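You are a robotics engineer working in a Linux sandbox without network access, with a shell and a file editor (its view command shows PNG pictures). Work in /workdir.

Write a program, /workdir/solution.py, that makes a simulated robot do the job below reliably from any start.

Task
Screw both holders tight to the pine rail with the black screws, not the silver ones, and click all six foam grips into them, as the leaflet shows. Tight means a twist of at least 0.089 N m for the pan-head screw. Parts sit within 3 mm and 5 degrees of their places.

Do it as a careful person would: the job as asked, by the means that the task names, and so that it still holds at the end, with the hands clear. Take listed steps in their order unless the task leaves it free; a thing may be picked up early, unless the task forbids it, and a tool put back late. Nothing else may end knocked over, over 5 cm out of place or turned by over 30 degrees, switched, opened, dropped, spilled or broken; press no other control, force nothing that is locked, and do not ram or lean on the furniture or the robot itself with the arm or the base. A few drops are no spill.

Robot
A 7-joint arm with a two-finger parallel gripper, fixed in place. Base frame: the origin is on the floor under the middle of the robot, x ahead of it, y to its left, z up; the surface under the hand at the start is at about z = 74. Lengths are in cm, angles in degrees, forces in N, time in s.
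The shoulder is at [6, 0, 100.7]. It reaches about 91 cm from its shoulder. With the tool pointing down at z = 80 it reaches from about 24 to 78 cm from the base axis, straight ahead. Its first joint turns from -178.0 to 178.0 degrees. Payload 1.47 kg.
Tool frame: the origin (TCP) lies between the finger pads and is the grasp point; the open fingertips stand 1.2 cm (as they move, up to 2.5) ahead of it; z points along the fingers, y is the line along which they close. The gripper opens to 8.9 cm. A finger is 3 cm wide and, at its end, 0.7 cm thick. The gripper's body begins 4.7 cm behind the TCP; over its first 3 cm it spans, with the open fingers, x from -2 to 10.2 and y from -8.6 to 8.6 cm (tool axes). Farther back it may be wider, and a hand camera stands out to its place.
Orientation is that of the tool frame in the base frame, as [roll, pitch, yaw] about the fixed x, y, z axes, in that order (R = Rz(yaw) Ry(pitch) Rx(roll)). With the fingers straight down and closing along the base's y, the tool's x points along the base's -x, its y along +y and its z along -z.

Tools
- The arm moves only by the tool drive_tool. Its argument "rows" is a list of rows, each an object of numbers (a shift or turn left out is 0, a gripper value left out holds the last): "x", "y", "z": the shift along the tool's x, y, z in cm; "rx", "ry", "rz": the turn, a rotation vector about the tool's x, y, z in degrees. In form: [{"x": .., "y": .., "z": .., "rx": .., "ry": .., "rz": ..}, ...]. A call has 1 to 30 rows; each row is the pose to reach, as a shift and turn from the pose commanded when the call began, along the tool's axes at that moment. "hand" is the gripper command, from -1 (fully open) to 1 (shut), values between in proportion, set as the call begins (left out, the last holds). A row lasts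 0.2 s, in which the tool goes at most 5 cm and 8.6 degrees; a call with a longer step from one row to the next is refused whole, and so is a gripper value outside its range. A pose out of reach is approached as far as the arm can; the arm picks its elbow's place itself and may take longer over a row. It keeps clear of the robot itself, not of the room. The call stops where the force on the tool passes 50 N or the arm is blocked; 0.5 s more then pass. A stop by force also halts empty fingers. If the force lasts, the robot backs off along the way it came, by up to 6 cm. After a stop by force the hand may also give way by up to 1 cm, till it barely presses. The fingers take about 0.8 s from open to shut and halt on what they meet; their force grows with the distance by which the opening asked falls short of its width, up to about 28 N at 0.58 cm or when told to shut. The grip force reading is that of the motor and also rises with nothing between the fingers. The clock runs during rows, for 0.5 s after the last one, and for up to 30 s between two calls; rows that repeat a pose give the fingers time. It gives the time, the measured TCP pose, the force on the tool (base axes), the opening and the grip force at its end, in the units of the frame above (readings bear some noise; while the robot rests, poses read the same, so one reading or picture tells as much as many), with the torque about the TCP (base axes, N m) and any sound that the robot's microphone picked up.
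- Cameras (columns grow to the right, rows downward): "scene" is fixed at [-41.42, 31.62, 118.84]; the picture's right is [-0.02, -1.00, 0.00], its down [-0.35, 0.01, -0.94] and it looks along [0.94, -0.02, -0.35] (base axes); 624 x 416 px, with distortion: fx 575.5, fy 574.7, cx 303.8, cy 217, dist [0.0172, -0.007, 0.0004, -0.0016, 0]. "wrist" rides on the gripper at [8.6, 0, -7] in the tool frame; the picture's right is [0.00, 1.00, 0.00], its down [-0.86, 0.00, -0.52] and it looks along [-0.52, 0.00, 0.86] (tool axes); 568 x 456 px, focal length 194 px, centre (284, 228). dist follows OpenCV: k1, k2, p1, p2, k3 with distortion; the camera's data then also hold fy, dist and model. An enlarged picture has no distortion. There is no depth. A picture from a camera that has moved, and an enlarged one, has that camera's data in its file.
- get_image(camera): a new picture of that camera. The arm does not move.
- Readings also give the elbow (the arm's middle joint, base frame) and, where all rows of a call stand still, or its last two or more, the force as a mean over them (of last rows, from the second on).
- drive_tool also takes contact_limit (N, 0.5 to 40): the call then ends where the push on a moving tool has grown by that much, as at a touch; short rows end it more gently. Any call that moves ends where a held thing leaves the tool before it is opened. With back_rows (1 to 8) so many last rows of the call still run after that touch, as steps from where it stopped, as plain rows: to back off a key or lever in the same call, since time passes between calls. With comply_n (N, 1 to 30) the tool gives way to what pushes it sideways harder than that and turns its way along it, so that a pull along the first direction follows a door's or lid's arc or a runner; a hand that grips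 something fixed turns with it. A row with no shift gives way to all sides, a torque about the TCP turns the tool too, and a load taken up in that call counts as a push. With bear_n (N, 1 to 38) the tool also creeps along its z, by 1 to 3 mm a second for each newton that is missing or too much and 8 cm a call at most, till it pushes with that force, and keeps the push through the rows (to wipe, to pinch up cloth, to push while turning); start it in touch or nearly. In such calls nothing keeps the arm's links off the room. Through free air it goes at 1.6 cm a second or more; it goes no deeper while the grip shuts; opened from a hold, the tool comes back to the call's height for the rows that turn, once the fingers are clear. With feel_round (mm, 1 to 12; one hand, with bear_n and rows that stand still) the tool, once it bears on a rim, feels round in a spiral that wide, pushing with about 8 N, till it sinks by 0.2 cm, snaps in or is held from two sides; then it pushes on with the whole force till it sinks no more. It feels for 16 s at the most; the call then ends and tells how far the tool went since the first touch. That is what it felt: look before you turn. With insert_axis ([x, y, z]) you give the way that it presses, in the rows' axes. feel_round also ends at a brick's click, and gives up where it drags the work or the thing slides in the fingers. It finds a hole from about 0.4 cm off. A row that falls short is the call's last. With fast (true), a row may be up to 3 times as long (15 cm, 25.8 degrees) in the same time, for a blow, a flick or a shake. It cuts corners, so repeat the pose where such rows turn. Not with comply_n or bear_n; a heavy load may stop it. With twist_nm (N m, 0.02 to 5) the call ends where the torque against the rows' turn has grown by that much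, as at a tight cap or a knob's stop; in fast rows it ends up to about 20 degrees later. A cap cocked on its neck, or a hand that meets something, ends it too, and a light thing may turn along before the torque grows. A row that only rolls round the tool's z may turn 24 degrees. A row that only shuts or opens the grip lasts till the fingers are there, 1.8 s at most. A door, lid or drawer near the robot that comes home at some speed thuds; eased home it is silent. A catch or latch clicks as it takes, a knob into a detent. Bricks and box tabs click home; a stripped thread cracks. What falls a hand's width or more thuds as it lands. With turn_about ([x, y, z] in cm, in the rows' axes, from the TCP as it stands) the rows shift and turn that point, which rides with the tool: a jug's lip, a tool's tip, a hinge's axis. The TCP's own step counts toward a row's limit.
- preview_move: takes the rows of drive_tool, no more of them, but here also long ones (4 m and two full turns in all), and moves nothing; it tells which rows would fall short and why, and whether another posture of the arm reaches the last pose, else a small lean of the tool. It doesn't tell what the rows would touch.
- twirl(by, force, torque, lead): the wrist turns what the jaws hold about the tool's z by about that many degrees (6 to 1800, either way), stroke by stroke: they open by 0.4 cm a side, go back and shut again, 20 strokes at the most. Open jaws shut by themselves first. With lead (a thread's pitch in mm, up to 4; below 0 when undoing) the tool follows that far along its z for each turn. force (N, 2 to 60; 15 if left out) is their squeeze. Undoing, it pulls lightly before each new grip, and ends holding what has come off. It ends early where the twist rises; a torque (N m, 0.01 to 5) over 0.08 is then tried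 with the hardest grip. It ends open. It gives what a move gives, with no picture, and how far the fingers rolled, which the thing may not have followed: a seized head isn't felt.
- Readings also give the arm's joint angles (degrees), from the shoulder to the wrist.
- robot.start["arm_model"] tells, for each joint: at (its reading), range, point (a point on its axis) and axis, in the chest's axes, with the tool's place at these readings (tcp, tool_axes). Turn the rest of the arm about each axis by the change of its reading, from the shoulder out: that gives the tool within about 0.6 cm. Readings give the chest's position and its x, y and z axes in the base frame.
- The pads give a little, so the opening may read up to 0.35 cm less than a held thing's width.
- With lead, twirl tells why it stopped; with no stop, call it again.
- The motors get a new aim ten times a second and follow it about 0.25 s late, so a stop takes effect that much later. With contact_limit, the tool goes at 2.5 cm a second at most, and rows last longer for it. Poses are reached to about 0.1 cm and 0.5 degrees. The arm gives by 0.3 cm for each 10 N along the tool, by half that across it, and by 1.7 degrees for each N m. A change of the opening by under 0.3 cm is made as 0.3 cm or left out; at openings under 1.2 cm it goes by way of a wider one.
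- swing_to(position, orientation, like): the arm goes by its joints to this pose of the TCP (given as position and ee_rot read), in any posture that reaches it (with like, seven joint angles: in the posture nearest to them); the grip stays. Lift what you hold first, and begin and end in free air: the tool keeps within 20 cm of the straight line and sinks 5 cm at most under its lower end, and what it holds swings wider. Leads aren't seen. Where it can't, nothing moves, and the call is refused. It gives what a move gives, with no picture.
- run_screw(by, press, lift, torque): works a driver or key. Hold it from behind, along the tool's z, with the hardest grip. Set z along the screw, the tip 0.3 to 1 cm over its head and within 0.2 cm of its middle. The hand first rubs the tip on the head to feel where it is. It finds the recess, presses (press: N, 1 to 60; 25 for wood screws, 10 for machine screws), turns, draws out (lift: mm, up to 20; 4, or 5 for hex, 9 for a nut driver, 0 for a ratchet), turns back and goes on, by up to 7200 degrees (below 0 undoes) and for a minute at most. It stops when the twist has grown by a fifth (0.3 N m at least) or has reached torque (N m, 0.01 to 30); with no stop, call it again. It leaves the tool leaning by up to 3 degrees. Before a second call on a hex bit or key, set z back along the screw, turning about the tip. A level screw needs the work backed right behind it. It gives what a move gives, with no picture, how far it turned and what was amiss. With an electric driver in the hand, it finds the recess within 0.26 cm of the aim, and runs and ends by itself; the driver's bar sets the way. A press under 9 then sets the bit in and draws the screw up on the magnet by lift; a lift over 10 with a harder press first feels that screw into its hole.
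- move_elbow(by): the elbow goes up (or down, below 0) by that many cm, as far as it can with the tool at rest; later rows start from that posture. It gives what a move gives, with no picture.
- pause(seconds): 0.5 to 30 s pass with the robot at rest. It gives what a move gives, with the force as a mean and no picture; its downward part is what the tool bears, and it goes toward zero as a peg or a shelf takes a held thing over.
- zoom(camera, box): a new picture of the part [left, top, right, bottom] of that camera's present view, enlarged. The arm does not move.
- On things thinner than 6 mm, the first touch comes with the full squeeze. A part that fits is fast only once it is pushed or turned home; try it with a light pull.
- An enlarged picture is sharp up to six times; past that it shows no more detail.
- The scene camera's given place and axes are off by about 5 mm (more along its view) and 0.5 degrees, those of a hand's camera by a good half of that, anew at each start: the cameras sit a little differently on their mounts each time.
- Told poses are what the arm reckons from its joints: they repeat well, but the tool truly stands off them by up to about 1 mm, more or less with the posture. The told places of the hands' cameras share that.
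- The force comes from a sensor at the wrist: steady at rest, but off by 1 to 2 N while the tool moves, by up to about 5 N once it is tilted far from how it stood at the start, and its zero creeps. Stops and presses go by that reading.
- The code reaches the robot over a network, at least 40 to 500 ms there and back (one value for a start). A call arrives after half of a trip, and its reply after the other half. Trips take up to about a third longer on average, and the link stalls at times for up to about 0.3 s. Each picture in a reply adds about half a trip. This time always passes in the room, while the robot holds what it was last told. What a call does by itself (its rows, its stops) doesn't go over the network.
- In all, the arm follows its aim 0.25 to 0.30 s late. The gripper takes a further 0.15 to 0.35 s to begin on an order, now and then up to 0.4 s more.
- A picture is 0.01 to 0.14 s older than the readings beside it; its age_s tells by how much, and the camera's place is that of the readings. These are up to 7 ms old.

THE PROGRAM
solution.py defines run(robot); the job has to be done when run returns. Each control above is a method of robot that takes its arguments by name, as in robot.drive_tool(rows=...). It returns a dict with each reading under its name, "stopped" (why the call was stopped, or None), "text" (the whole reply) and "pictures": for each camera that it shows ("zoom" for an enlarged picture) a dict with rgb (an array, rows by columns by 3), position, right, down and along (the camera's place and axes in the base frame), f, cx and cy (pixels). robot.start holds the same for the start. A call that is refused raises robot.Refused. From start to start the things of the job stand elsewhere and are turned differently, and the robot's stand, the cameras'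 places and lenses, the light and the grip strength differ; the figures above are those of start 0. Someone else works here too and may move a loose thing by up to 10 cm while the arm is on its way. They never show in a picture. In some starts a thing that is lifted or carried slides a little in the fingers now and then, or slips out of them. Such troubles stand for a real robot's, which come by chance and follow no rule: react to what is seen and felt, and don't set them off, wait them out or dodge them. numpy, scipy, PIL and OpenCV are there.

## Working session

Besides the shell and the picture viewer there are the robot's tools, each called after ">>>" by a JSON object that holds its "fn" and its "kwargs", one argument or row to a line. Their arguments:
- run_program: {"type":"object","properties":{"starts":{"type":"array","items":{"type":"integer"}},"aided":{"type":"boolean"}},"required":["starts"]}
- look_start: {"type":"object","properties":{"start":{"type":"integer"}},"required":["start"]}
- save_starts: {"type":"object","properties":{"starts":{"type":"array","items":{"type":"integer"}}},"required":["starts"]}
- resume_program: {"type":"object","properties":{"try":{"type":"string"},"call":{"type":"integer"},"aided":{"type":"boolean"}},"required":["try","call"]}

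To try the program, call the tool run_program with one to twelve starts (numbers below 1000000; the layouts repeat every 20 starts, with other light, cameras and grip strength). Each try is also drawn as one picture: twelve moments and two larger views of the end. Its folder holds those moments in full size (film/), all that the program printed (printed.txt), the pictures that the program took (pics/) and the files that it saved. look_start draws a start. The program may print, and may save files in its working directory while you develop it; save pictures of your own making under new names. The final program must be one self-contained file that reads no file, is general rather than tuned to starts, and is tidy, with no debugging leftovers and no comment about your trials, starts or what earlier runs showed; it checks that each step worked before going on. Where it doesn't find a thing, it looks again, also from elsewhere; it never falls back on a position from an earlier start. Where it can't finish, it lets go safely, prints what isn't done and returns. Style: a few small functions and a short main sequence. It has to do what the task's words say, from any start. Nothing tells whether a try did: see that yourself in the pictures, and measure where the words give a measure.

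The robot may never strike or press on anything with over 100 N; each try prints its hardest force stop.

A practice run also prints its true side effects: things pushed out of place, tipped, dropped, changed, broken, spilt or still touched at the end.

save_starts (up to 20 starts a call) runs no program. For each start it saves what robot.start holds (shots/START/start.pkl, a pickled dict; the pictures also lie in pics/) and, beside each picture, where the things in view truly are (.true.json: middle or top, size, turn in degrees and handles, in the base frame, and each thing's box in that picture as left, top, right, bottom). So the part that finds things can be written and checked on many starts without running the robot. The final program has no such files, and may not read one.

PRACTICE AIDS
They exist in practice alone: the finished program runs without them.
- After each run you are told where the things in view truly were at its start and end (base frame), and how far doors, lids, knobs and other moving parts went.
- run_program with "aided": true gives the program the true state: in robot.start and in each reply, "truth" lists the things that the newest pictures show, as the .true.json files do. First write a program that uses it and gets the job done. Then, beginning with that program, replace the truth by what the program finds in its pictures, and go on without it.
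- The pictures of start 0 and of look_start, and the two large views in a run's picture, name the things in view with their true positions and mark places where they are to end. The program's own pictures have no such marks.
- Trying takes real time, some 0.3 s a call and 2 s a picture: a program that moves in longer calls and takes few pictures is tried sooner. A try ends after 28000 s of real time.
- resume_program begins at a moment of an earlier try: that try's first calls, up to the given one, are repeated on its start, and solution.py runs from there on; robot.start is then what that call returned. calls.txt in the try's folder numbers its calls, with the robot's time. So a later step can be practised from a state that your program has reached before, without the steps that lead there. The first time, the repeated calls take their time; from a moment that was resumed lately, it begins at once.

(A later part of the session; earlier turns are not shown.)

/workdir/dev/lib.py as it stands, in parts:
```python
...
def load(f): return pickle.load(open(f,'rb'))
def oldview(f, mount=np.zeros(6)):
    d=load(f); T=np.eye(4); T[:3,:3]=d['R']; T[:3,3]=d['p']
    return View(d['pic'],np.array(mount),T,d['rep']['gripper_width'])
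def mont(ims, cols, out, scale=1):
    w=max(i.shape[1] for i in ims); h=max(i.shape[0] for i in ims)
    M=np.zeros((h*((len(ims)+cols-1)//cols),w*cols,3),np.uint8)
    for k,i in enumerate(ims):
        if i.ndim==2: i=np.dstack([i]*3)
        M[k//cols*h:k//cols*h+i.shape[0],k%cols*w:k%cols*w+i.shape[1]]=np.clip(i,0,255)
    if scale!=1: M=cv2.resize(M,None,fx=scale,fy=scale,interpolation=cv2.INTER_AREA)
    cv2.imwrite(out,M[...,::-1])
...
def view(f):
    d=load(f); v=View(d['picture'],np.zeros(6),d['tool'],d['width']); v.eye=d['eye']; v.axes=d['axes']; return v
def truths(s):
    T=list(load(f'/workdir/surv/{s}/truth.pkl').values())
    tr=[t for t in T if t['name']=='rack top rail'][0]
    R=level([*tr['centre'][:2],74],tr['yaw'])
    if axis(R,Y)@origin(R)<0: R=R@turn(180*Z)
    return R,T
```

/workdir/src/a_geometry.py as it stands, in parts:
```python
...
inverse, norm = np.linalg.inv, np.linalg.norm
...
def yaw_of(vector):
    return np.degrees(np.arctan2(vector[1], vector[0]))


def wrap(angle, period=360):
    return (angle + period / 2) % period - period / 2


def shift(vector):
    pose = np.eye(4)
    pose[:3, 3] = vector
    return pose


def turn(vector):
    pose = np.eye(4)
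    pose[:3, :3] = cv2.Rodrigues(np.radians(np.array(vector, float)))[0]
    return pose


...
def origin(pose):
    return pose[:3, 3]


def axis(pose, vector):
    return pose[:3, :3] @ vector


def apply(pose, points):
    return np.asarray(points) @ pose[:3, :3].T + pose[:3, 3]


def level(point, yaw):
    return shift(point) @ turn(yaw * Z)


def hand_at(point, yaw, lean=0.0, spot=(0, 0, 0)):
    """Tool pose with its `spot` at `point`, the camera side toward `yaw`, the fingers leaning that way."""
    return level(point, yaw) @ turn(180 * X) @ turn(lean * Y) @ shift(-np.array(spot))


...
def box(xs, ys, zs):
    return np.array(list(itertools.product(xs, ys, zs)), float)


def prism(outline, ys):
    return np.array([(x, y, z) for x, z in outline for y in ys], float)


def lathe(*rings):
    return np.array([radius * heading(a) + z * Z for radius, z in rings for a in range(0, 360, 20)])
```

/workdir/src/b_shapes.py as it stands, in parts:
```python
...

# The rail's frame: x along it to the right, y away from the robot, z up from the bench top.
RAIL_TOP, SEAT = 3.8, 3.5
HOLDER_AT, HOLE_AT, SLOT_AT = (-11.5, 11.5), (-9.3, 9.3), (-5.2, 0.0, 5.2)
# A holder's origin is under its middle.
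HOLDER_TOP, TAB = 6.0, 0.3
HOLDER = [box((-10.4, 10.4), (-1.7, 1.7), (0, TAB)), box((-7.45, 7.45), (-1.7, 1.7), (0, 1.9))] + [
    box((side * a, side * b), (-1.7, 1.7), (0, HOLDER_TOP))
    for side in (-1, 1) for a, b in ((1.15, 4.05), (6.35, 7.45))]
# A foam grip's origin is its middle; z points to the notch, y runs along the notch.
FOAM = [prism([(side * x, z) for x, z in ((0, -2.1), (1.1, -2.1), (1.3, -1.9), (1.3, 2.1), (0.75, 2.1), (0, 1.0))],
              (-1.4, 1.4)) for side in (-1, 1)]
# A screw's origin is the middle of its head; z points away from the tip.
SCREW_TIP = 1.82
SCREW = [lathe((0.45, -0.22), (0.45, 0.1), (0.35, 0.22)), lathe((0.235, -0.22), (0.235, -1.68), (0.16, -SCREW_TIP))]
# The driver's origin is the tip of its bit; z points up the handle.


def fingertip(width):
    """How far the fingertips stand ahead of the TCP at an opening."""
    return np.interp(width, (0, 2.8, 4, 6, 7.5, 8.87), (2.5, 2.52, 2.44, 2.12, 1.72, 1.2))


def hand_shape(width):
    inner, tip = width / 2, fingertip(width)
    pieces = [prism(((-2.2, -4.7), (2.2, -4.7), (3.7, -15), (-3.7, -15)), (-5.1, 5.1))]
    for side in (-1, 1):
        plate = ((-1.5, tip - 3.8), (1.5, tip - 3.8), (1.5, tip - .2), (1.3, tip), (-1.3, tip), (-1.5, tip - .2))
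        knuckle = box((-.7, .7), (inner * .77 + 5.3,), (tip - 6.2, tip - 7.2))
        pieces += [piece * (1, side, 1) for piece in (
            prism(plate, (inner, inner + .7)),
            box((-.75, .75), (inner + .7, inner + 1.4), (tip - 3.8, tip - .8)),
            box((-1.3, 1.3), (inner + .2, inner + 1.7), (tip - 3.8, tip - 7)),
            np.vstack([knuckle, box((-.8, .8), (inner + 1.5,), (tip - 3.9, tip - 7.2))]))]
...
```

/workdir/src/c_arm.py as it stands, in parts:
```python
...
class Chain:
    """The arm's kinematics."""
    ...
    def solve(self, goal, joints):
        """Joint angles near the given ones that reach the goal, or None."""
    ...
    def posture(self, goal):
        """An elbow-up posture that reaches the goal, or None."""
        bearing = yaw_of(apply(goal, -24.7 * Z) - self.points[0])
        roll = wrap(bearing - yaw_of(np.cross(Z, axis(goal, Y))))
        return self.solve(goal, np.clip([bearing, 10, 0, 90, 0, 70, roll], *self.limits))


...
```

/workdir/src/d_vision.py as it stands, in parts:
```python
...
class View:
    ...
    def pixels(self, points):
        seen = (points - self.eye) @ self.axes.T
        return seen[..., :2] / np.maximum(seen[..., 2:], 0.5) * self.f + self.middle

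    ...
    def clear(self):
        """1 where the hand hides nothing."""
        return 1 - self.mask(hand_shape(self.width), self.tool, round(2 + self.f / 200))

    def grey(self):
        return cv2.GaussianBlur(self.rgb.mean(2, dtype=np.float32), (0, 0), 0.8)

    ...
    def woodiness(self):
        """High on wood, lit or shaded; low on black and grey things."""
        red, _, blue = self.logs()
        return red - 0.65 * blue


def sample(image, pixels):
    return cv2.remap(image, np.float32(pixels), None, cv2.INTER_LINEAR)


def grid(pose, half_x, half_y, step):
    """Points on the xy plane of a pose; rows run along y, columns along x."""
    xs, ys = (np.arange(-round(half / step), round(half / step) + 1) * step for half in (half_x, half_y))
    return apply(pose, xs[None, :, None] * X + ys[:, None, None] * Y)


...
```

View /workdir/tmp/a.png

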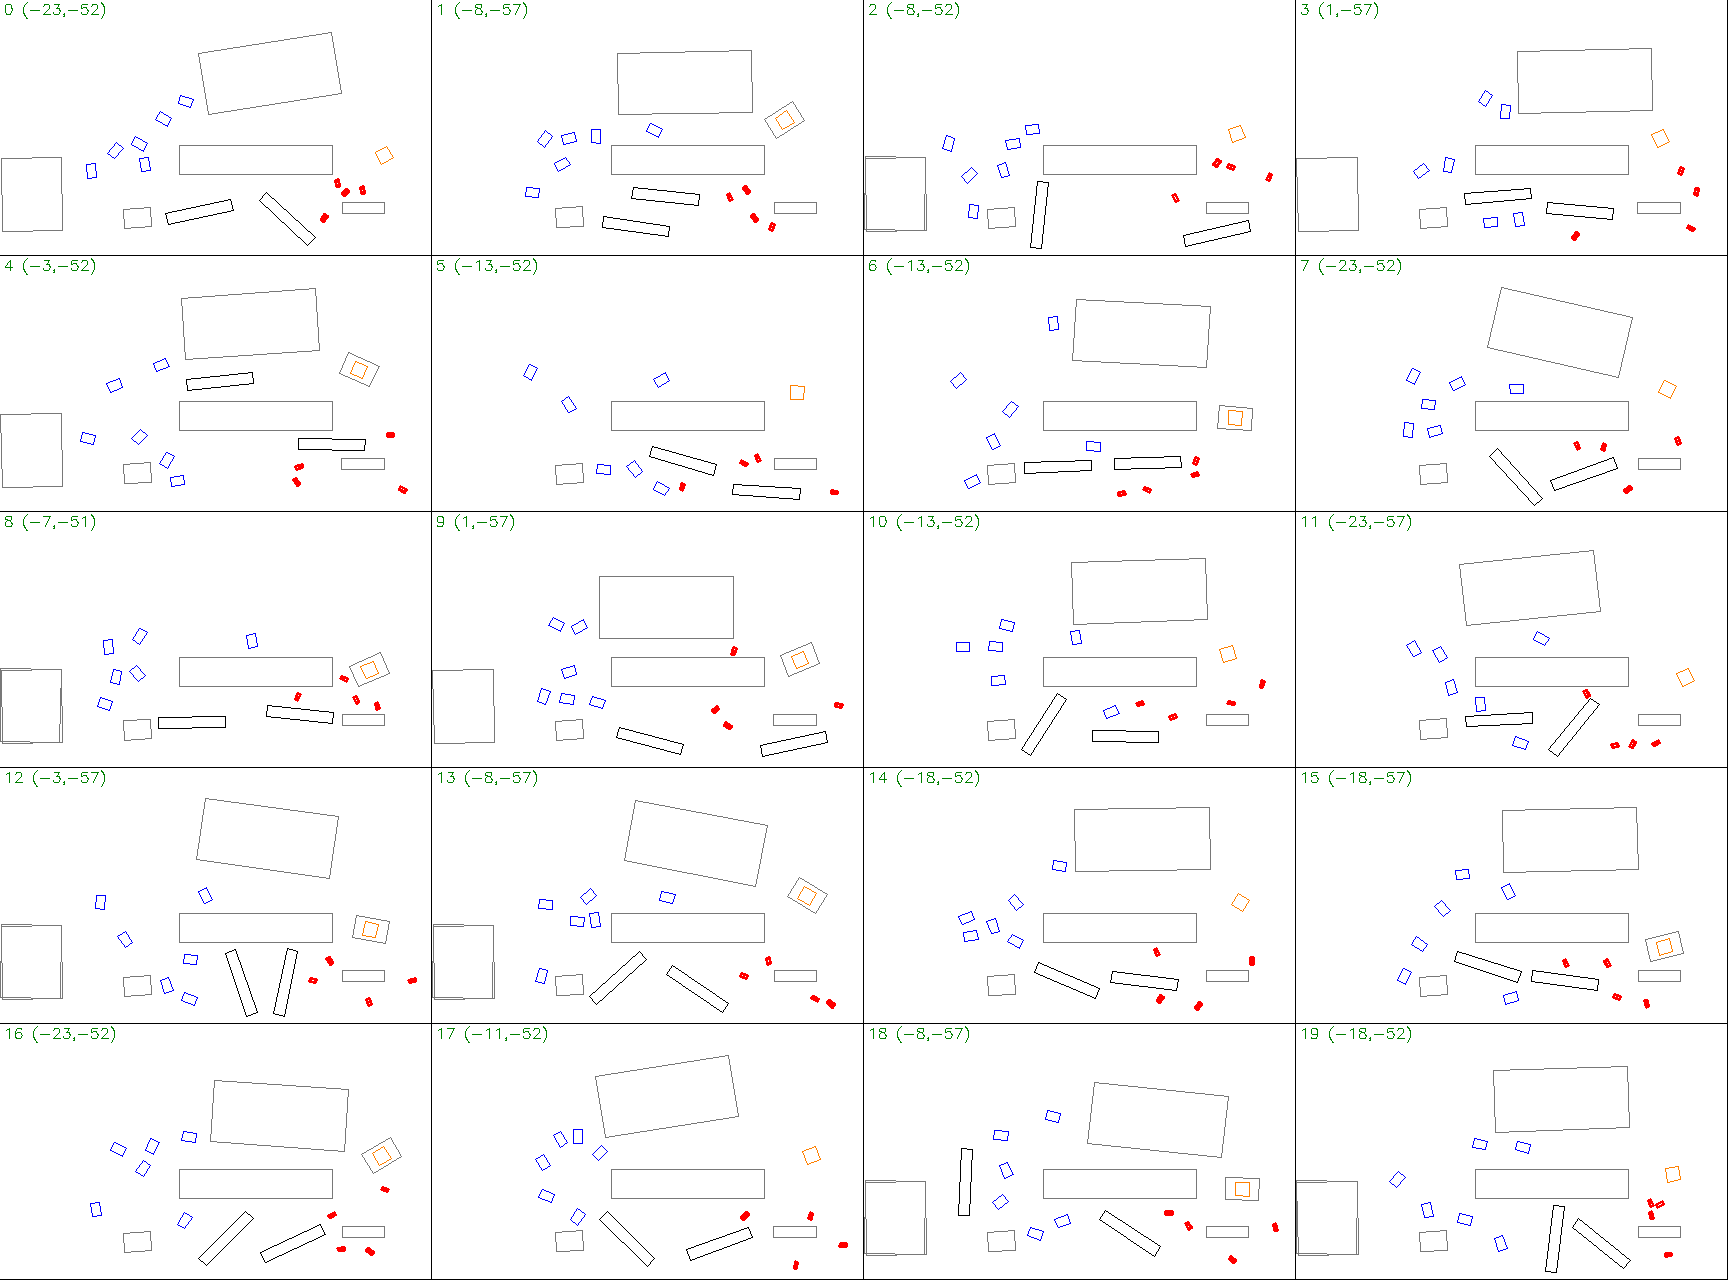

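```bash
cd /workdir && cat > tmp/t.py <<'EOF'
exec(open('dev/lib.py').read())
ims=[]
for s in (0,6,8,13):
    for n in ('first','view0','view1','view3'):
        ims.append(oldview(f'surv/{s}/{n}.pkl').rgb)
mont(ims,4,'tmp/a.png',.72)
EOF
python tmp/t.py
```

```text
(no output)
```

View /workdir/tmp/a.png

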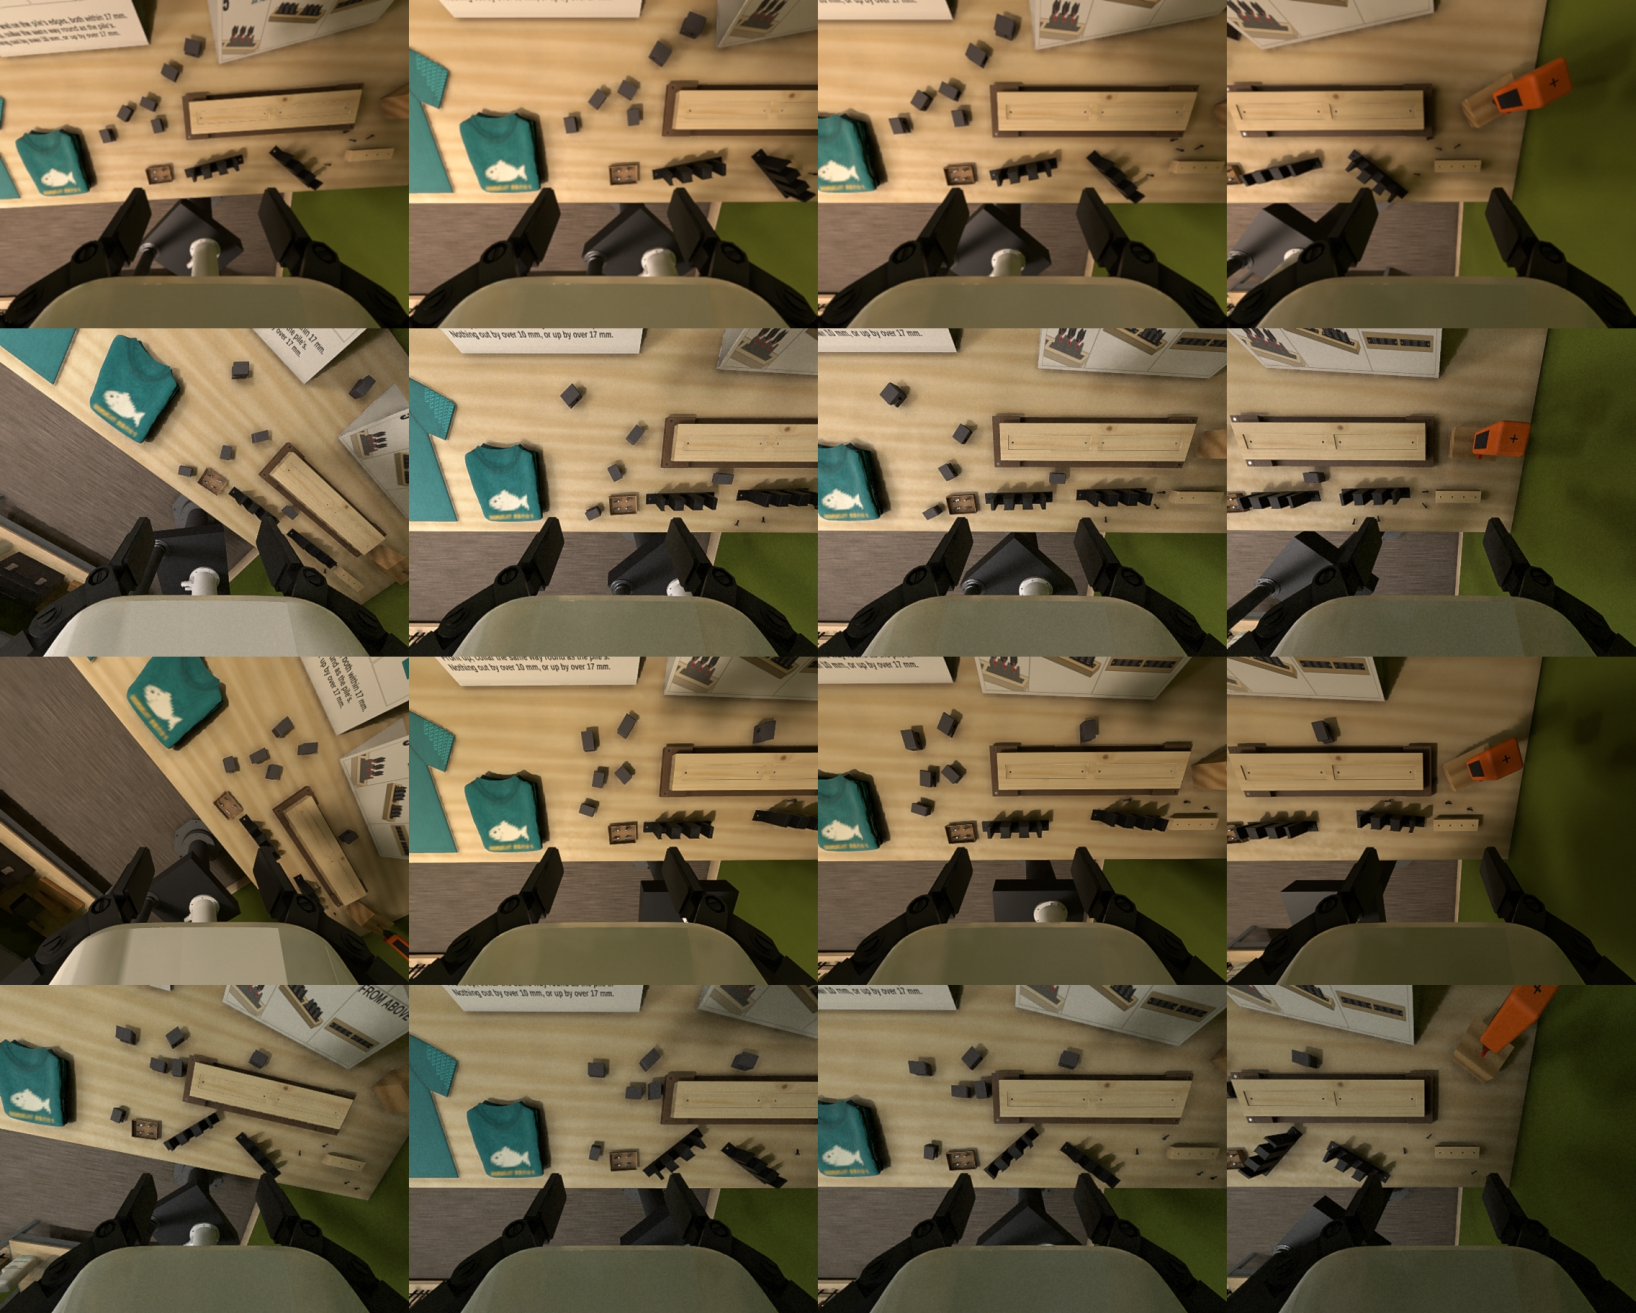

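```bash
cd /workdir && cat >> dev/lib.py <<'EOF'
def rect(v,pose,hx,hy,s,g=1,gamma=.6):
    G=grid(pose,hx,hy,1/s); im=np.ascontiguousarray((255*(sample(v.rgb,v.pixels(G))/255.)**gamma).astype(np.uint8)[::-1]); o=im.copy(); h,w=im.shape[:2]
    for x in np.arange(-(hx//g)*g,hx,g): c=int(round(w//2+x*s)); o[:,c]=(0,255,255) if x else (255,0,0); cv2.putText(o,'%g'%x,(c+2,10),0,.35,(255,255,0))
    for y in np.arange(-(hy//g)*g,hy,g): c=min(h-1,int(round(h//2-y*s))); o[c]=(0,255,255) if y else (255,0,0); cv2.putText(o,'%g'%y,(2,c-2),0,.35,(255,255,0))
    return cv2.addWeighted(im,.6,o,.4,0)
EOF
cat > tmp/t.py <<'EOF'
exec(open('dev/lib.py').read())
M1=np.array([-0.063,0.031,0.299,0.243,-0.091,0.329])
R=level([52.521, 35.121, 74.03], -45.03)
v=oldview('surv/1/view3z.pkl',M1); print(apply(inverse(R),v.eye))
w=oldview('surv/1/view3.pkl',M1)
h=view('runs/012_start1/over-11.6.pkl'); print(apply(inverse(R),h.eye))
g=view('runs/012_start1/held-11.6.pkl'); print(apply(inverse(R),g.eye))
D=level([82.7, 22.55, 74.6], -12)
d=view('runs/015_start1/dpre.pkl'); e=view('runs/015_start1/dheld.pkl'); t=view('runs/015_start1/dtip.pkl'); print(apply(inverse(D),d.eye))
G=hand_at([0, 0, 17.9], 180, -50, (0, 0, .7)); S=turn(-90*Z)@turn(90*X)
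ims=[rect(v,R@shift([22,0,2.5]),7,8,34),rect(h,R@shift([-22,0,2.5]),7,8,34),rect(g,R@shift([-22,-6.3,2])@turn(90*X),7,8,34),rect(d,D@shift([0,0,14])@S,5,9,30),rect(e,e.tool@inverse(G)@shift([0,0,7])@S,5,9,30),rect(t,t.tool@inverse(G)@shift([0,0,2])@S,2,2.5,108,.5)]
mont(ims,3,'tmp/a.png')
print([t for t in truths(1)[1] if 'driver' in t['name'] or 'tool b' in t['name']])
EOF
python tmp/t.py
```

```text
[25.72 -2.72 40.71]
[-22.7   -0.12  17.19]
[-27.1  -19.66  24.78]
[-16.58  -0.01  20.64]
[{'name': 'electric cross screwdriver', 'centre': [82.7, 22.5, 89.9], 'size': [4.2, 4.2, 13.4], 'yaw': -12.0, 'tilt': 0, 'foot_top_z': [83.2, 96.6]}, {'name': 'electric cross screwdriver shaft', 'centre': [82.7, 22.6, 79.5], 'moves': 'turns', 'axis': [0.0, -0.01, 1.0], 'pivot': [82.7, 22.6, 74.6], 'now': 0.0, 'shut_open': [0.0, 360.0]}, {'name': 'tool block', 'centre': [82.7, 22.6, 77.5], 'size': [10.5, 7.0, 7.0], 'yaw': -12.0, 'tilt': 0, 'foot_top_z': [74.0, 81.0]}]
```

View /workdir/tmp/a.png

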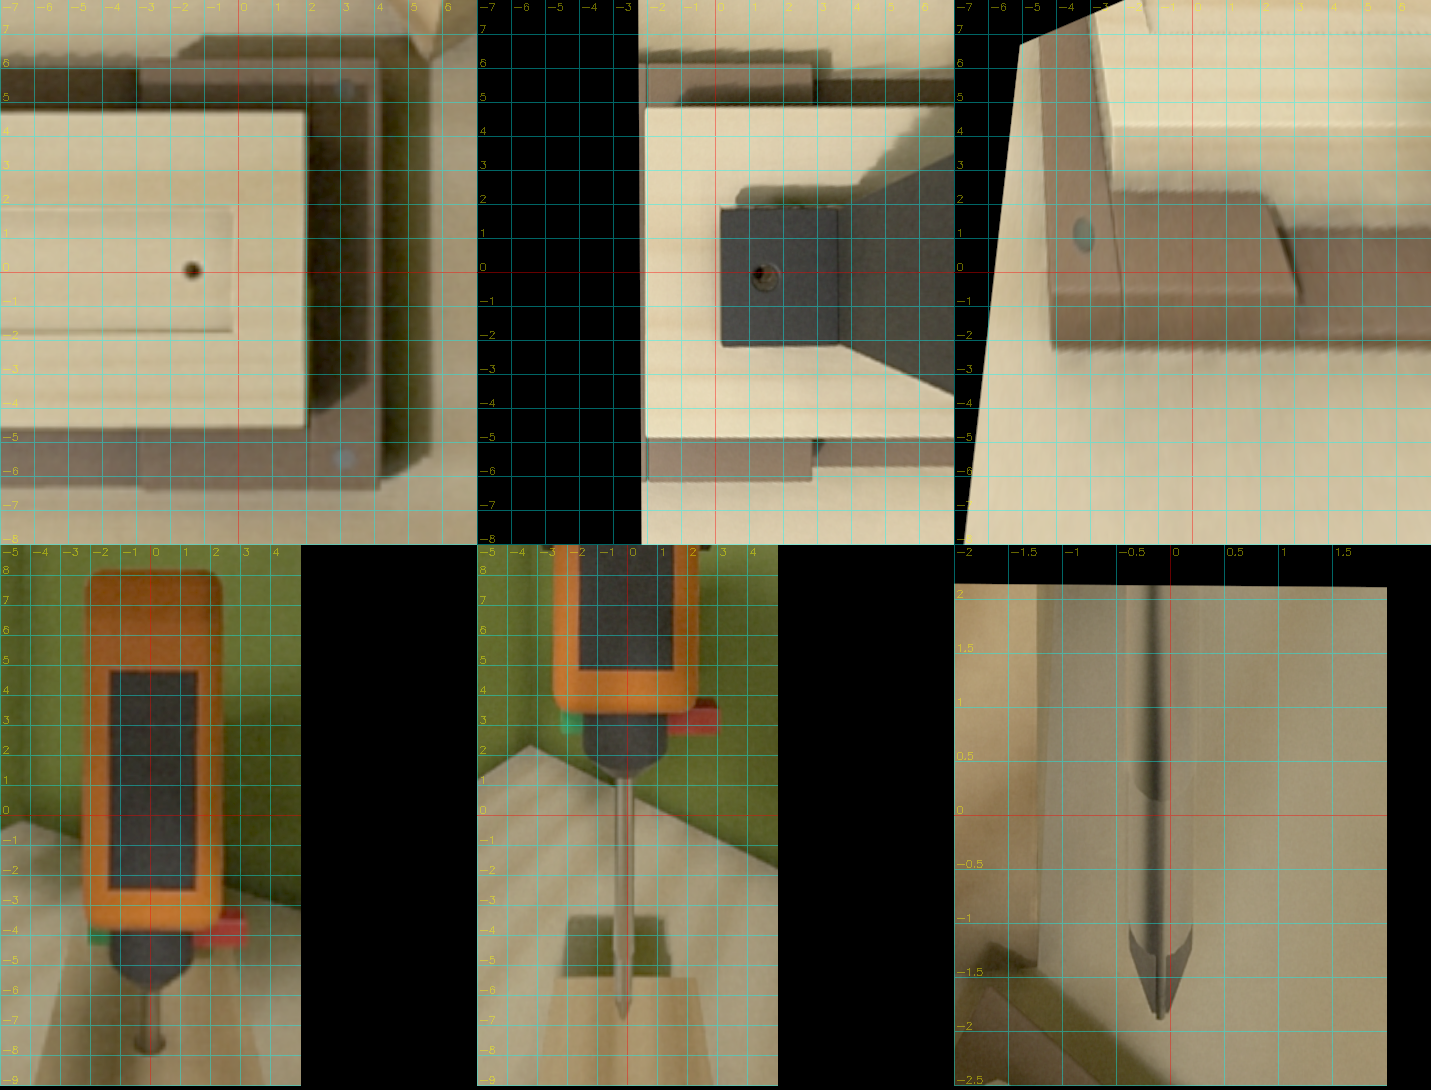

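```bash
cd /workdir && cat > tmp/t.py <<'EOF'
exec(open('dev/lib.py').read())
c=Chain(load('shots/1/start.pkl'))
for s in range(20):
    R,T=truths(s); t=[t for t in T if t['name']=='electric cross screwdriver'][0]
    p=np.array([*t['centre'][:2],74.6]); az=yaw_of(p-c.points[0]); o=[]
    for k in range(4):
        y=t['yaw']+90*k; off=wrap(y+180-az)
        if abs(off)>80: continue
        for lean in range(40,95,5):
            q=c.posture(hand_at(p+16*Z,y,-lean,(0,0,.7)))
            if q is not None and c.solve(hand_at(p+24*Z,y,-lean,(0,0,.7)),q) is not None: o.append((round(off),lean,q.round().astype(int).tolist())); break
    print(s,round(norm((p-c.points[0])[:2])),load(f'shots/{s}/start.pkl')['chest position'][2],o)
EOF
python tmp/t.py
```

```text
0 83 100.7 [(-12, 40, [0, 55, -6, 60, -10, 26, -158])]
1 80 100.71 [(-28, 40, [27, 50, -11, 68, -25, 31, -128]), (62, 70, [-4, 74, 20, 35, 55, 67, 79])]
2 75 100.71 [(-34, 40, [23, 41, -13, 81, -33, 30, -116]), (56, 40, [-6, 51, 11, 62, 34, 55, 97])]
3 72 100.69 [(-38, 40, [34, 36, -14, 90, -38, 31, -107]), (52, 40, [2, 41, 12, 79, 38, 46, 95])]
4 76 100.71 [(4, 40, [16, 38, 2, 91, 8, 11, 169])]
5 76 100.7 [(-54, 40, [22, 52, -11, 61, -34, 53, -100]), (36, 40, [-7, 44, 13, 77, 32, 33, 114])]
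6 72 100.69 [(-51, 40, [19, 39, -12, 83, -39, 44, -95]), (39, 40, [-14, 35, 14, 90, 39, 32, 104])]
7 85 100.73 [(17, 40, [-4, 63, 7, 46, 13, 34, 151])]
8 67 100.72 [(-26, 40, [-23, 25, -17, 108, -43, 17, -112]), (64, 40, [-59, 35, 11, 86, 41, 55, 83])]
9 70 100.71 [(-39, 40, [33, 32, -14, 95, -42, 31, -103]), (51, 40, [-1, 36, 12, 88, 41, 43, 93])]
10 75 100.71 [(-34, 40, [21, 40, -14, 83, -34, 30, -114]), (56, 40, [-9, 49, 11, 66, 35, 53, 97])]
11 86 100.7 [(-16, 45, [2, 62, -9, 50, -15, 26, -149])]
12 69 100.71 [(-67, 40, [29, 41, -10, 76, -38, 59, -83]), (23, 40, [-5, 28, 17, 104, 37, 15, 121])]
13 81 100.69 [(2, 40, [16, 50, -7, 70, 14, 21, 169])]
14 82 100.71 [(10, 40, [-2, 53, 5, 65, 9, 23, 161])]
15 74 100.7 [(-30, 40, [13, 38, -14, 87, -33, 25, -118]), (60, 40, [-17, 50, 11, 63, 35, 57, 94])]
16 88 100.71 [(-13, 50, [5, 67, -10, 46, -13, 20, -152])]
17 80 100.7 [(-30, 40, [-73, 49, -12, 68, -26, 32, -126]), (60, 60, [-104, 68, 17, 42, 48, 62, 85])]
18 73 100.71 [(-51, 40, [22, 42, -12, 78, -38, 46, -97]), (39, 40, [-10, 37, 14, 87, 37, 32, 107])]
19 79 100.69 [(-34, 40, [12, 49, -12, 68, -28, 35, -120]), (56, 45, [-15, 62, 12, 45, 36, 59, 98])]
```

```bash
cd /workdir && python - <<'EOF'
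s=open('src/b_shapes.py').read()
s=s[:s.index('# The rail')]+'''# The rail's frame: x along it to the right, y away from the robot, z up from the bench top.
RAIL_TOP, SEAT = 3.8, 3.5
HOLDER_AT, HOLE_AT, SLOT_AT = (-11.5, 11.5), (-9.3, 9.3), (-5.2, 0.0, 5.2)
HOLES = [np.array([holder + hole, 0, SEAT]) for holder in HOLDER_AT for hole in HOLE_AT]
JIG = [box((-26.2, 26.2), (-6.5, 6.5), (0, .6))] + [box((s * 19, s * 26.2), (-6.5, 6.5), (0, 1.7)) for s in (-1, 1)]
RAIL = [box((-24, 24), (-4.45, 4.45), (0, RAIL_TOP))]
# What stands round the jig: the bench top, the carton, the screw block, the wall and the next workplace.
BENCH_TOP = box((-58, 51.5), (-27, 38), (-10, -.3))
STATION = [box((-41.5, -32.5), (-21.3, -14.7), (0, 1.6)), box((26.9, 40.1), (-16.8, -13.2), (0, 2.2)),
           box((52.5, 70), (-90, 90), (-10, 90)), box((-99, -59), (-24, 3), (0, 5))]
NEXT_LEAFLET = shift((-51, 20, 0))
# A leaflet's origin is the middle of its lower edge; its sheet leans back along y.
SHEET, SHEET_LEAN = [box((-21, 21), (0, 29.7), (-5, 0))], turn(62 * X)
# A holder's origin is under its middle.
HOLDER_TOP, TAB, SLOT_FLOOR = 6.0, 0.3, 1.7
HOLDER = [box((-10.4, 10.4), (-1.7, 1.7), (0, TAB)), box((-7.45, 7.45), (-1.7, 1.7), (0, SLOT_FLOOR))] + [
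    box((side * a, side * b), (-1.7, 1.7), (0, HOLDER_TOP))
    for side in (-1, 1) for a, b in ((1.15, 4.05), (6.35, 7.45))]
# A foam grip's origin is its middle; z points to the notch, y runs along the notch.
FOAM = [prism([(side * x, z) for side in (-1, 1) for x, z in ((1.15, -2.1), (1.3, -1.95), (1.3, 2.1))], (-1.4, 1.4))]
# A screw's origin is the middle of its head; z points away from the tip.
SCREW_TIP = 1.78
SCREW = [lathe((.45, -.19), (.45, .1), (.36, .2)), lathe((.235, -.19), (.235, -1.66), (.16, -SCREW_TIP))]
# The driver's origin is the tip of its bit; z points up the handle.
HANDLE = [np.array([(x * a, y * b, z) for x, y, _ in box((-1, 1), (-1, 1), (0,)) for a, b, z in (
    (1.8, 1.8, 11.5), (2.1, 1.85, 11.8), (1.85, 2.1, 11.8), (2.1, 1.85, 21.7), (1.85, 2.1, 21.7), (1.8, 1.8, 22))])]
BIT = [lathe((.08, .1), (.29, .85), (.29, 8.6))]
DRIVER = HANDLE + BIT + [lathe((.8, 8.6), (3.2, 9.7), (3.2, 10.7))]
TOOL_BLOCK, DRIVER_REST = [box((-5.25, 5.25), (-3.5, 3.5), (-.6, 6.4))], 0.6


'''+s[s.index('def fingertip'):]
s=s.rstrip()+'''


# The camera and the socket on the other side of the hand, which the camera does not see.
HAND_BACK = [prism(((7.6, -8), (9.6, -6.5), (10.9, -8.7), (3.7, -15)), (-1.6, 1.6)),
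             box((-5.6, -3), (-1.7, 1.7), (-12, -8.2))]


def cloud(shape):
    """Points on the edges and diagonals of a shape's pieces."""
    pairs = np.array([pair for piece in shape for pair in itertools.combinations(piece[::len(piece) // 14 + 1], 2)])
    return np.vstack(shape + [pairs[:, 0] * part + pairs[:, 1] * (1 - part) for part in (.25, .5, .75)])


'''
open('src/b_shapes.py','w').write(s)
EOF
cat > tmp/t.py <<'EOF'
exec(open('dev/lib.py').read())
def stencil(yaw, step, *rects):
    x, y, _ = grid(turn(-yaw * Z), *[norm(rects[-1][:2])] * 2, step).transpose(2, 0, 1)
    inside = [np.clip(np.minimum(a - abs(x), b - abs(y)) / step + .5, 0, 1) for a, b, _ in rects]
    rings = np.diff([0 * x] + inside, axis=0)
    return np.float32(sum(ring / ring.sum() * weight for ring, (_, _, weight) in zip(rings, rects)))
ims=[]
for s in range(20):
  R,T=truths(s)
  for f in sorted(glob.glob(f'surv/{s}/first*.pkl')):
    v=oldview(f); t=time.time()
    pts=grid(shift([*v.eye[:2],76.5]),70,70,.5); px=v.pixels(pts); ok=np.float32(sample(v.clear(),px))
    tone=sample(v.woodiness(),px); wood=np.percentile(tone[ok>0],85); m=np.clip((tone-wood+.35)/.2,-1,1)*ok
    sc=np.array([np.minimum(cv2.filter2D(m,-1,stencil(y,.5,(24,4.2,1)),borderType=0),cv2.filter2D(m,-1,stencil(y,.5,(24.5,4.7,0),(26.2,6.3,-1)),borderType=0)+.5) for y in range(0,180,2)])
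    k=np.unravel_index(sc.argmax(),sc.shape); P=inverse(R)@level(pts[k[1:]],k[0]*2)
    far=norm(pts-origin(R),axis=2)>12
    print(s,f[-8:],origin(P),round(wrap(yaw_of(axis(P,X)),180),1),sc.max().round(2),sc[:,far].max().round(2),apply(inverse(R),v.eye).round(),round(time.time()-t,1))
    if s%3==0: ims.append(m*127+128)
mont(ims,5,'tmp/a.png')
EOF
python tmp/t.py
```

```text
0 irst.pkl [-84.02 -16.81   2.5 ] 83.0 0.53 0.53 [-20.  -1.  47.] 0.6
1 t-30.pkl [-59.81  20.97   2.5 ] 71.0 0.43 0.43 [-12.  -6.  47.] 0.5
1 irst.pkl [-22.68 -25.43   2.5 ] -5.0 0.53 0.53 [-37. -15.  47.] 0.5
2 irst.pkl [-55.57  12.25   2.5 ] 59.0 0.45 0.45 [-2. -2. 47.] 0.5
3 t-30.pkl [ 21.41 -54.24   2.5 ] -87.0 0.49 0.49 [-4. -7. 47.] 0.5
3 irst.pkl [ 15.02 -50.39   2.5 ] -45.0 0.54 0.54 [-28. -16.  47.] 0.5
4 irst.pkl [-50.52   9.34   2.5 ] 65.0 0.42 0.42 [ 4. -2. 47.] 0.5
5 irst.pkl [ 16.33 -27.57   2.5 ] -25.0 0.5 0.5 [-18.  -1.  47.] 0.5
6 t-30.pkl [ -6.59 -21.5    2.5 ] 3.0 0.51 0.51 [-20.  -2.  47.] 0.5
6 irst.pkl [-20.07 -22.22   2.5 ] 5.0 0.59 0.59 [-44. -12.  47.] 0.5
7 t-30.pkl [ -6.75 -23.56   2.5 ] -1.0 0.52 0.52 [-3. -5. 47.] 0.5
7 irst.pkl [-82.16  -2.99   2.5 ] 85.0 0.58 0.58 [-30.  -2.  47.] 0.5
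8 t-30.pkl [ -1.35 -57.78   2.5 ] 24.0 0.5 0.5 [-27.  -3.  47.] 0.5
8 irst.pkl [-54.93 -84.86   2.5 ] -2.0 0.68 0.68 [-48. -19.  47.] 0.5
9 t-30.pkl [ 17.52 -48.3    2.5 ] -39.0 0.49 0.49 [-17. -10.  47.] 0.5
9 irst.pkl [-56.24 -87.94   2.5 ] -1.0 0.7 0.7 [-38. -25.  47.] 0.5
10 irst.pkl [ -4.07 -24.21   2.5 ] -3.0 0.53 0.53 [-1. -3. 47.] 0.5
11 t-30.pkl [-13.33 -22.85   2.5 ] 27.0 0.47 0.47 [-9. -8. 47.] 0.5
11 irst.pkl [-83.23 -20.51   2.5 ] -89.0 0.65 0.65 [-36.  -8.  47.] 0.5
12 irst.pkl [-11.24 -14.87   2.5 ] -73.0 0.48 0.48 [ 4. -7. 47.] 0.5
13 irst.pkl [ -4.9  -64.18   2.5 ] 13.0 0.48 0.48 [-19.  -7.  47.] 0.5
14 irst.pkl [ -8.85 -22.68   2.5 ] 1.0 0.53 0.53 [-24.  -1.  47.] 0.5
15 t-30.pkl [ -7.74 -26.06   2.5 ] 9.0 0.53 0.53 [  2. -10.  47.] 0.5
15 irst.pkl [-83.95 -20.78   2.5 ] 75.0 0.48 0.48 [-25.  -7.  47.] 0.5
16 irst.pkl [ -2.74 -20.51   2.5 ] 33.0 0.63 0.63 [  9. -12.  47.] 0.5
17 irst.pkl [-53.85   7.63   2.5 ] 31.0 0.56 0.56 [ 18. -11.  47.] 0.5
18 t-30.pkl [-39.03  20.04   2.5 ] 85.0 0.43 0.43 [-8. -6. 47.] 0.5
18 irst.pkl [-84.36 -21.18   2.5 ] 85.0 0.53 0.53 [-34. -13.  47.] 0.5
19 t-30.pkl [ -8.51 -23.48   2.5 ] 3.0 0.56 0.56 [-3. -3. 47.] 0.5
19 irst.pkl [ 23.99 -31.56   2.5 ] -33.0 0.59 0.59 [-30.  -3.  47.] 0.5
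```

View /workdir/tmp/a.png

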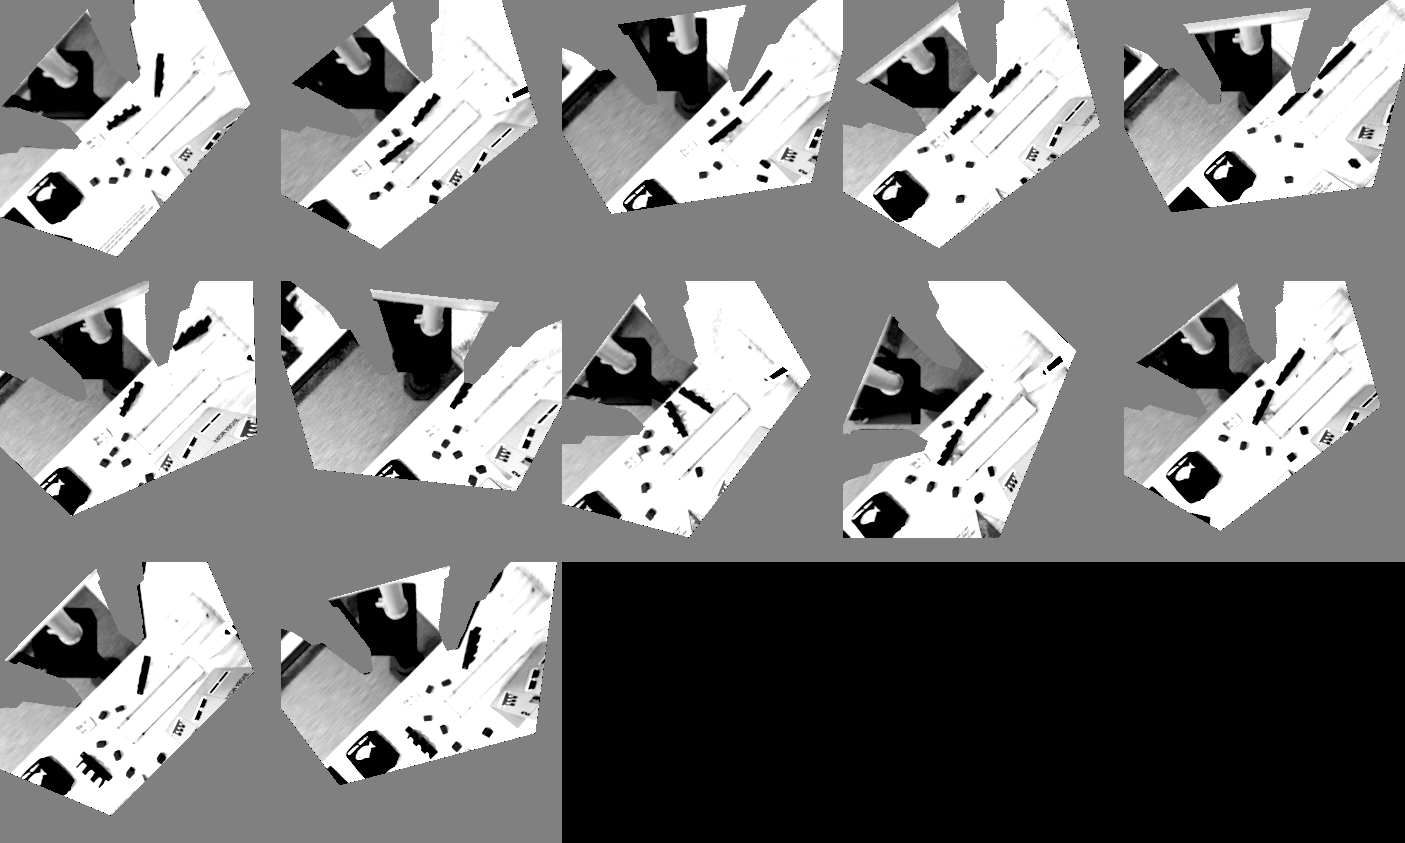

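```bash
cd /workdir && python - <<'EOF'
s=open('tmp/t.py').read()
a=s.index('    pts=grid'); b=s.index('    k=np.unravel')
s=s[:a]+'''    pts=grid(shift([*v.eye[:2],76]),70,70,.5); px=v.pixels(pts); ok=np.float32(sample(v.clear(),px))
    tone=np.log(sample(v.grey(),px)+8)*ok
    m=np.clip(cv2.morphologyEx(tone,cv2.MORPH_BLACKHAT,np.ones((11,11)))/.6,0,1)*ok+(1-ok)*.5
    sc=np.array([cv2.filter2D(m,-1,stencil(y,.5,(22.5,3.5,-1),(24.2,4.7,0),(26.2,6.3,1),(27.2,7.5,0),(29,9,-.5)),borderType=0) for y in range(0,180,2)])
'''+s[b:]
open('tmp/t.py','w').write(s)
EOF
python tmp/t.py
```

```text
0 irst.pkl [0.48 0.51 2.  ] -1.0 0.73 0.48 [-20.  -1.  47.] 0.4
1 t-30.pkl [-0.06  0.11  2.  ] 1.0 0.63 0.45 [-12.  -6.  47.] 0.3
1 irst.pkl [-0.41  0.38  2.  ] 1.0 0.53 0.37 [-37. -15.  47.] 0.3
2 irst.pkl [0.64 0.59 2.  ] 1.0 0.71 0.48 [-2. -2. 47.] 0.3
3 t-30.pkl [0.2  0.21 2.  ] -1.0 0.65 0.42 [-4. -7. 47.] 0.3
3 irst.pkl [-0.18  0.17  2.  ] -1.0 0.53 0.35 [-28. -16.  47.] 0.3
4 irst.pkl [0.74 0.5  2.  ] 1.0 0.67 0.47 [ 4. -2. 47.] 0.3
5 irst.pkl [0.42 0.36 2.  ] -1.0 0.71 0.5 [-18.  -1.  47.] 0.3
6 t-30.pkl [ 0.48 -0.28  2.  ] -1.0 0.71 0.47 [-20.  -2.  47.] 0.3
6 irst.pkl [0.08 0.06 2.  ] -1.0 0.68 0.43 [-44. -12.  47.] 0.3
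7 t-30.pkl [ 0.33 -0.23  2.  ] 1.0 0.73 0.49 [-3. -5. 47.] 0.3
7 irst.pkl [-0.13 -0.16  2.  ] 1.0 0.73 0.49 [-30.  -2.  47.] 0.3
8 t-30.pkl [ 0.15 -0.28  2.  ] 0.0 0.73 0.47 [-27.  -3.  47.] 0.3
8 irst.pkl [-0.93 -0.36  2.  ] 0.0 0.55 0.33 [-48. -19.  47.] 0.3
9 t-30.pkl [0.2  0.14 2.  ] 1.0 0.64 0.39 [-17. -10.  47.] 0.3
9 irst.pkl [ 0.33 -0.26  2.  ] 1.0 0.41 0.32 [-38. -25.  47.] 0.3
10 irst.pkl [0.52 0.18 2.  ] -1.0 0.71 0.44 [-1. -3. 47.] 0.3
11 t-30.pkl [1.52 0.49 2.  ] 1.0 0.65 0.47 [-9. -8. 47.] 0.3
11 irst.pkl [0.21 0.71 2.  ] 1.0 0.67 0.46 [-36.  -8.  47.] 0.3
12 irst.pkl [0.43 0.33 2.  ] -1.0 0.67 0.42 [ 4. -7. 47.] 0.3
13 irst.pkl [ 0.4  -0.19  2.  ] -1.0 0.69 0.45 [-19.  -7.  47.] 0.3
14 irst.pkl [ 0.69 -0.41  2.  ] -1.0 0.75 0.51 [-24.  -1.  47.] 0.3
15 t-30.pkl [ 0.04 -0.6   2.  ] -1.0 0.66 0.46 [  2. -10.  47.] 0.3
15 irst.pkl [ 0.19 -0.28  2.  ] -1.0 0.68 0.45 [-25.  -7.  47.] 0.3
16 irst.pkl [ 0.09 -0.01  2.  ] -1.0 0.64 0.48 [  9. -12.  47.] 0.3
17 irst.pkl [ 1.31 -0.15  2.  ] -1.0 0.67 0.42 [ 18. -11.  47.] 0.3
18 t-30.pkl [0.21 0.59 2.  ] -1.0 0.68 0.5 [-8. -6. 47.] 0.3
18 irst.pkl [-0.21  0.74  2.  ] 1.0 0.62 0.41 [-34. -13.  47.] 0.3
19 t-30.pkl [0.33 0.21 2.  ] 1.0 0.7 0.43 [-3. -3. 47.] 0.3
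19 irst.pkl [-0.05  0.26  2.  ] 1.0 0.7 0.46 [-30.  -3.  47.] 0.3
```

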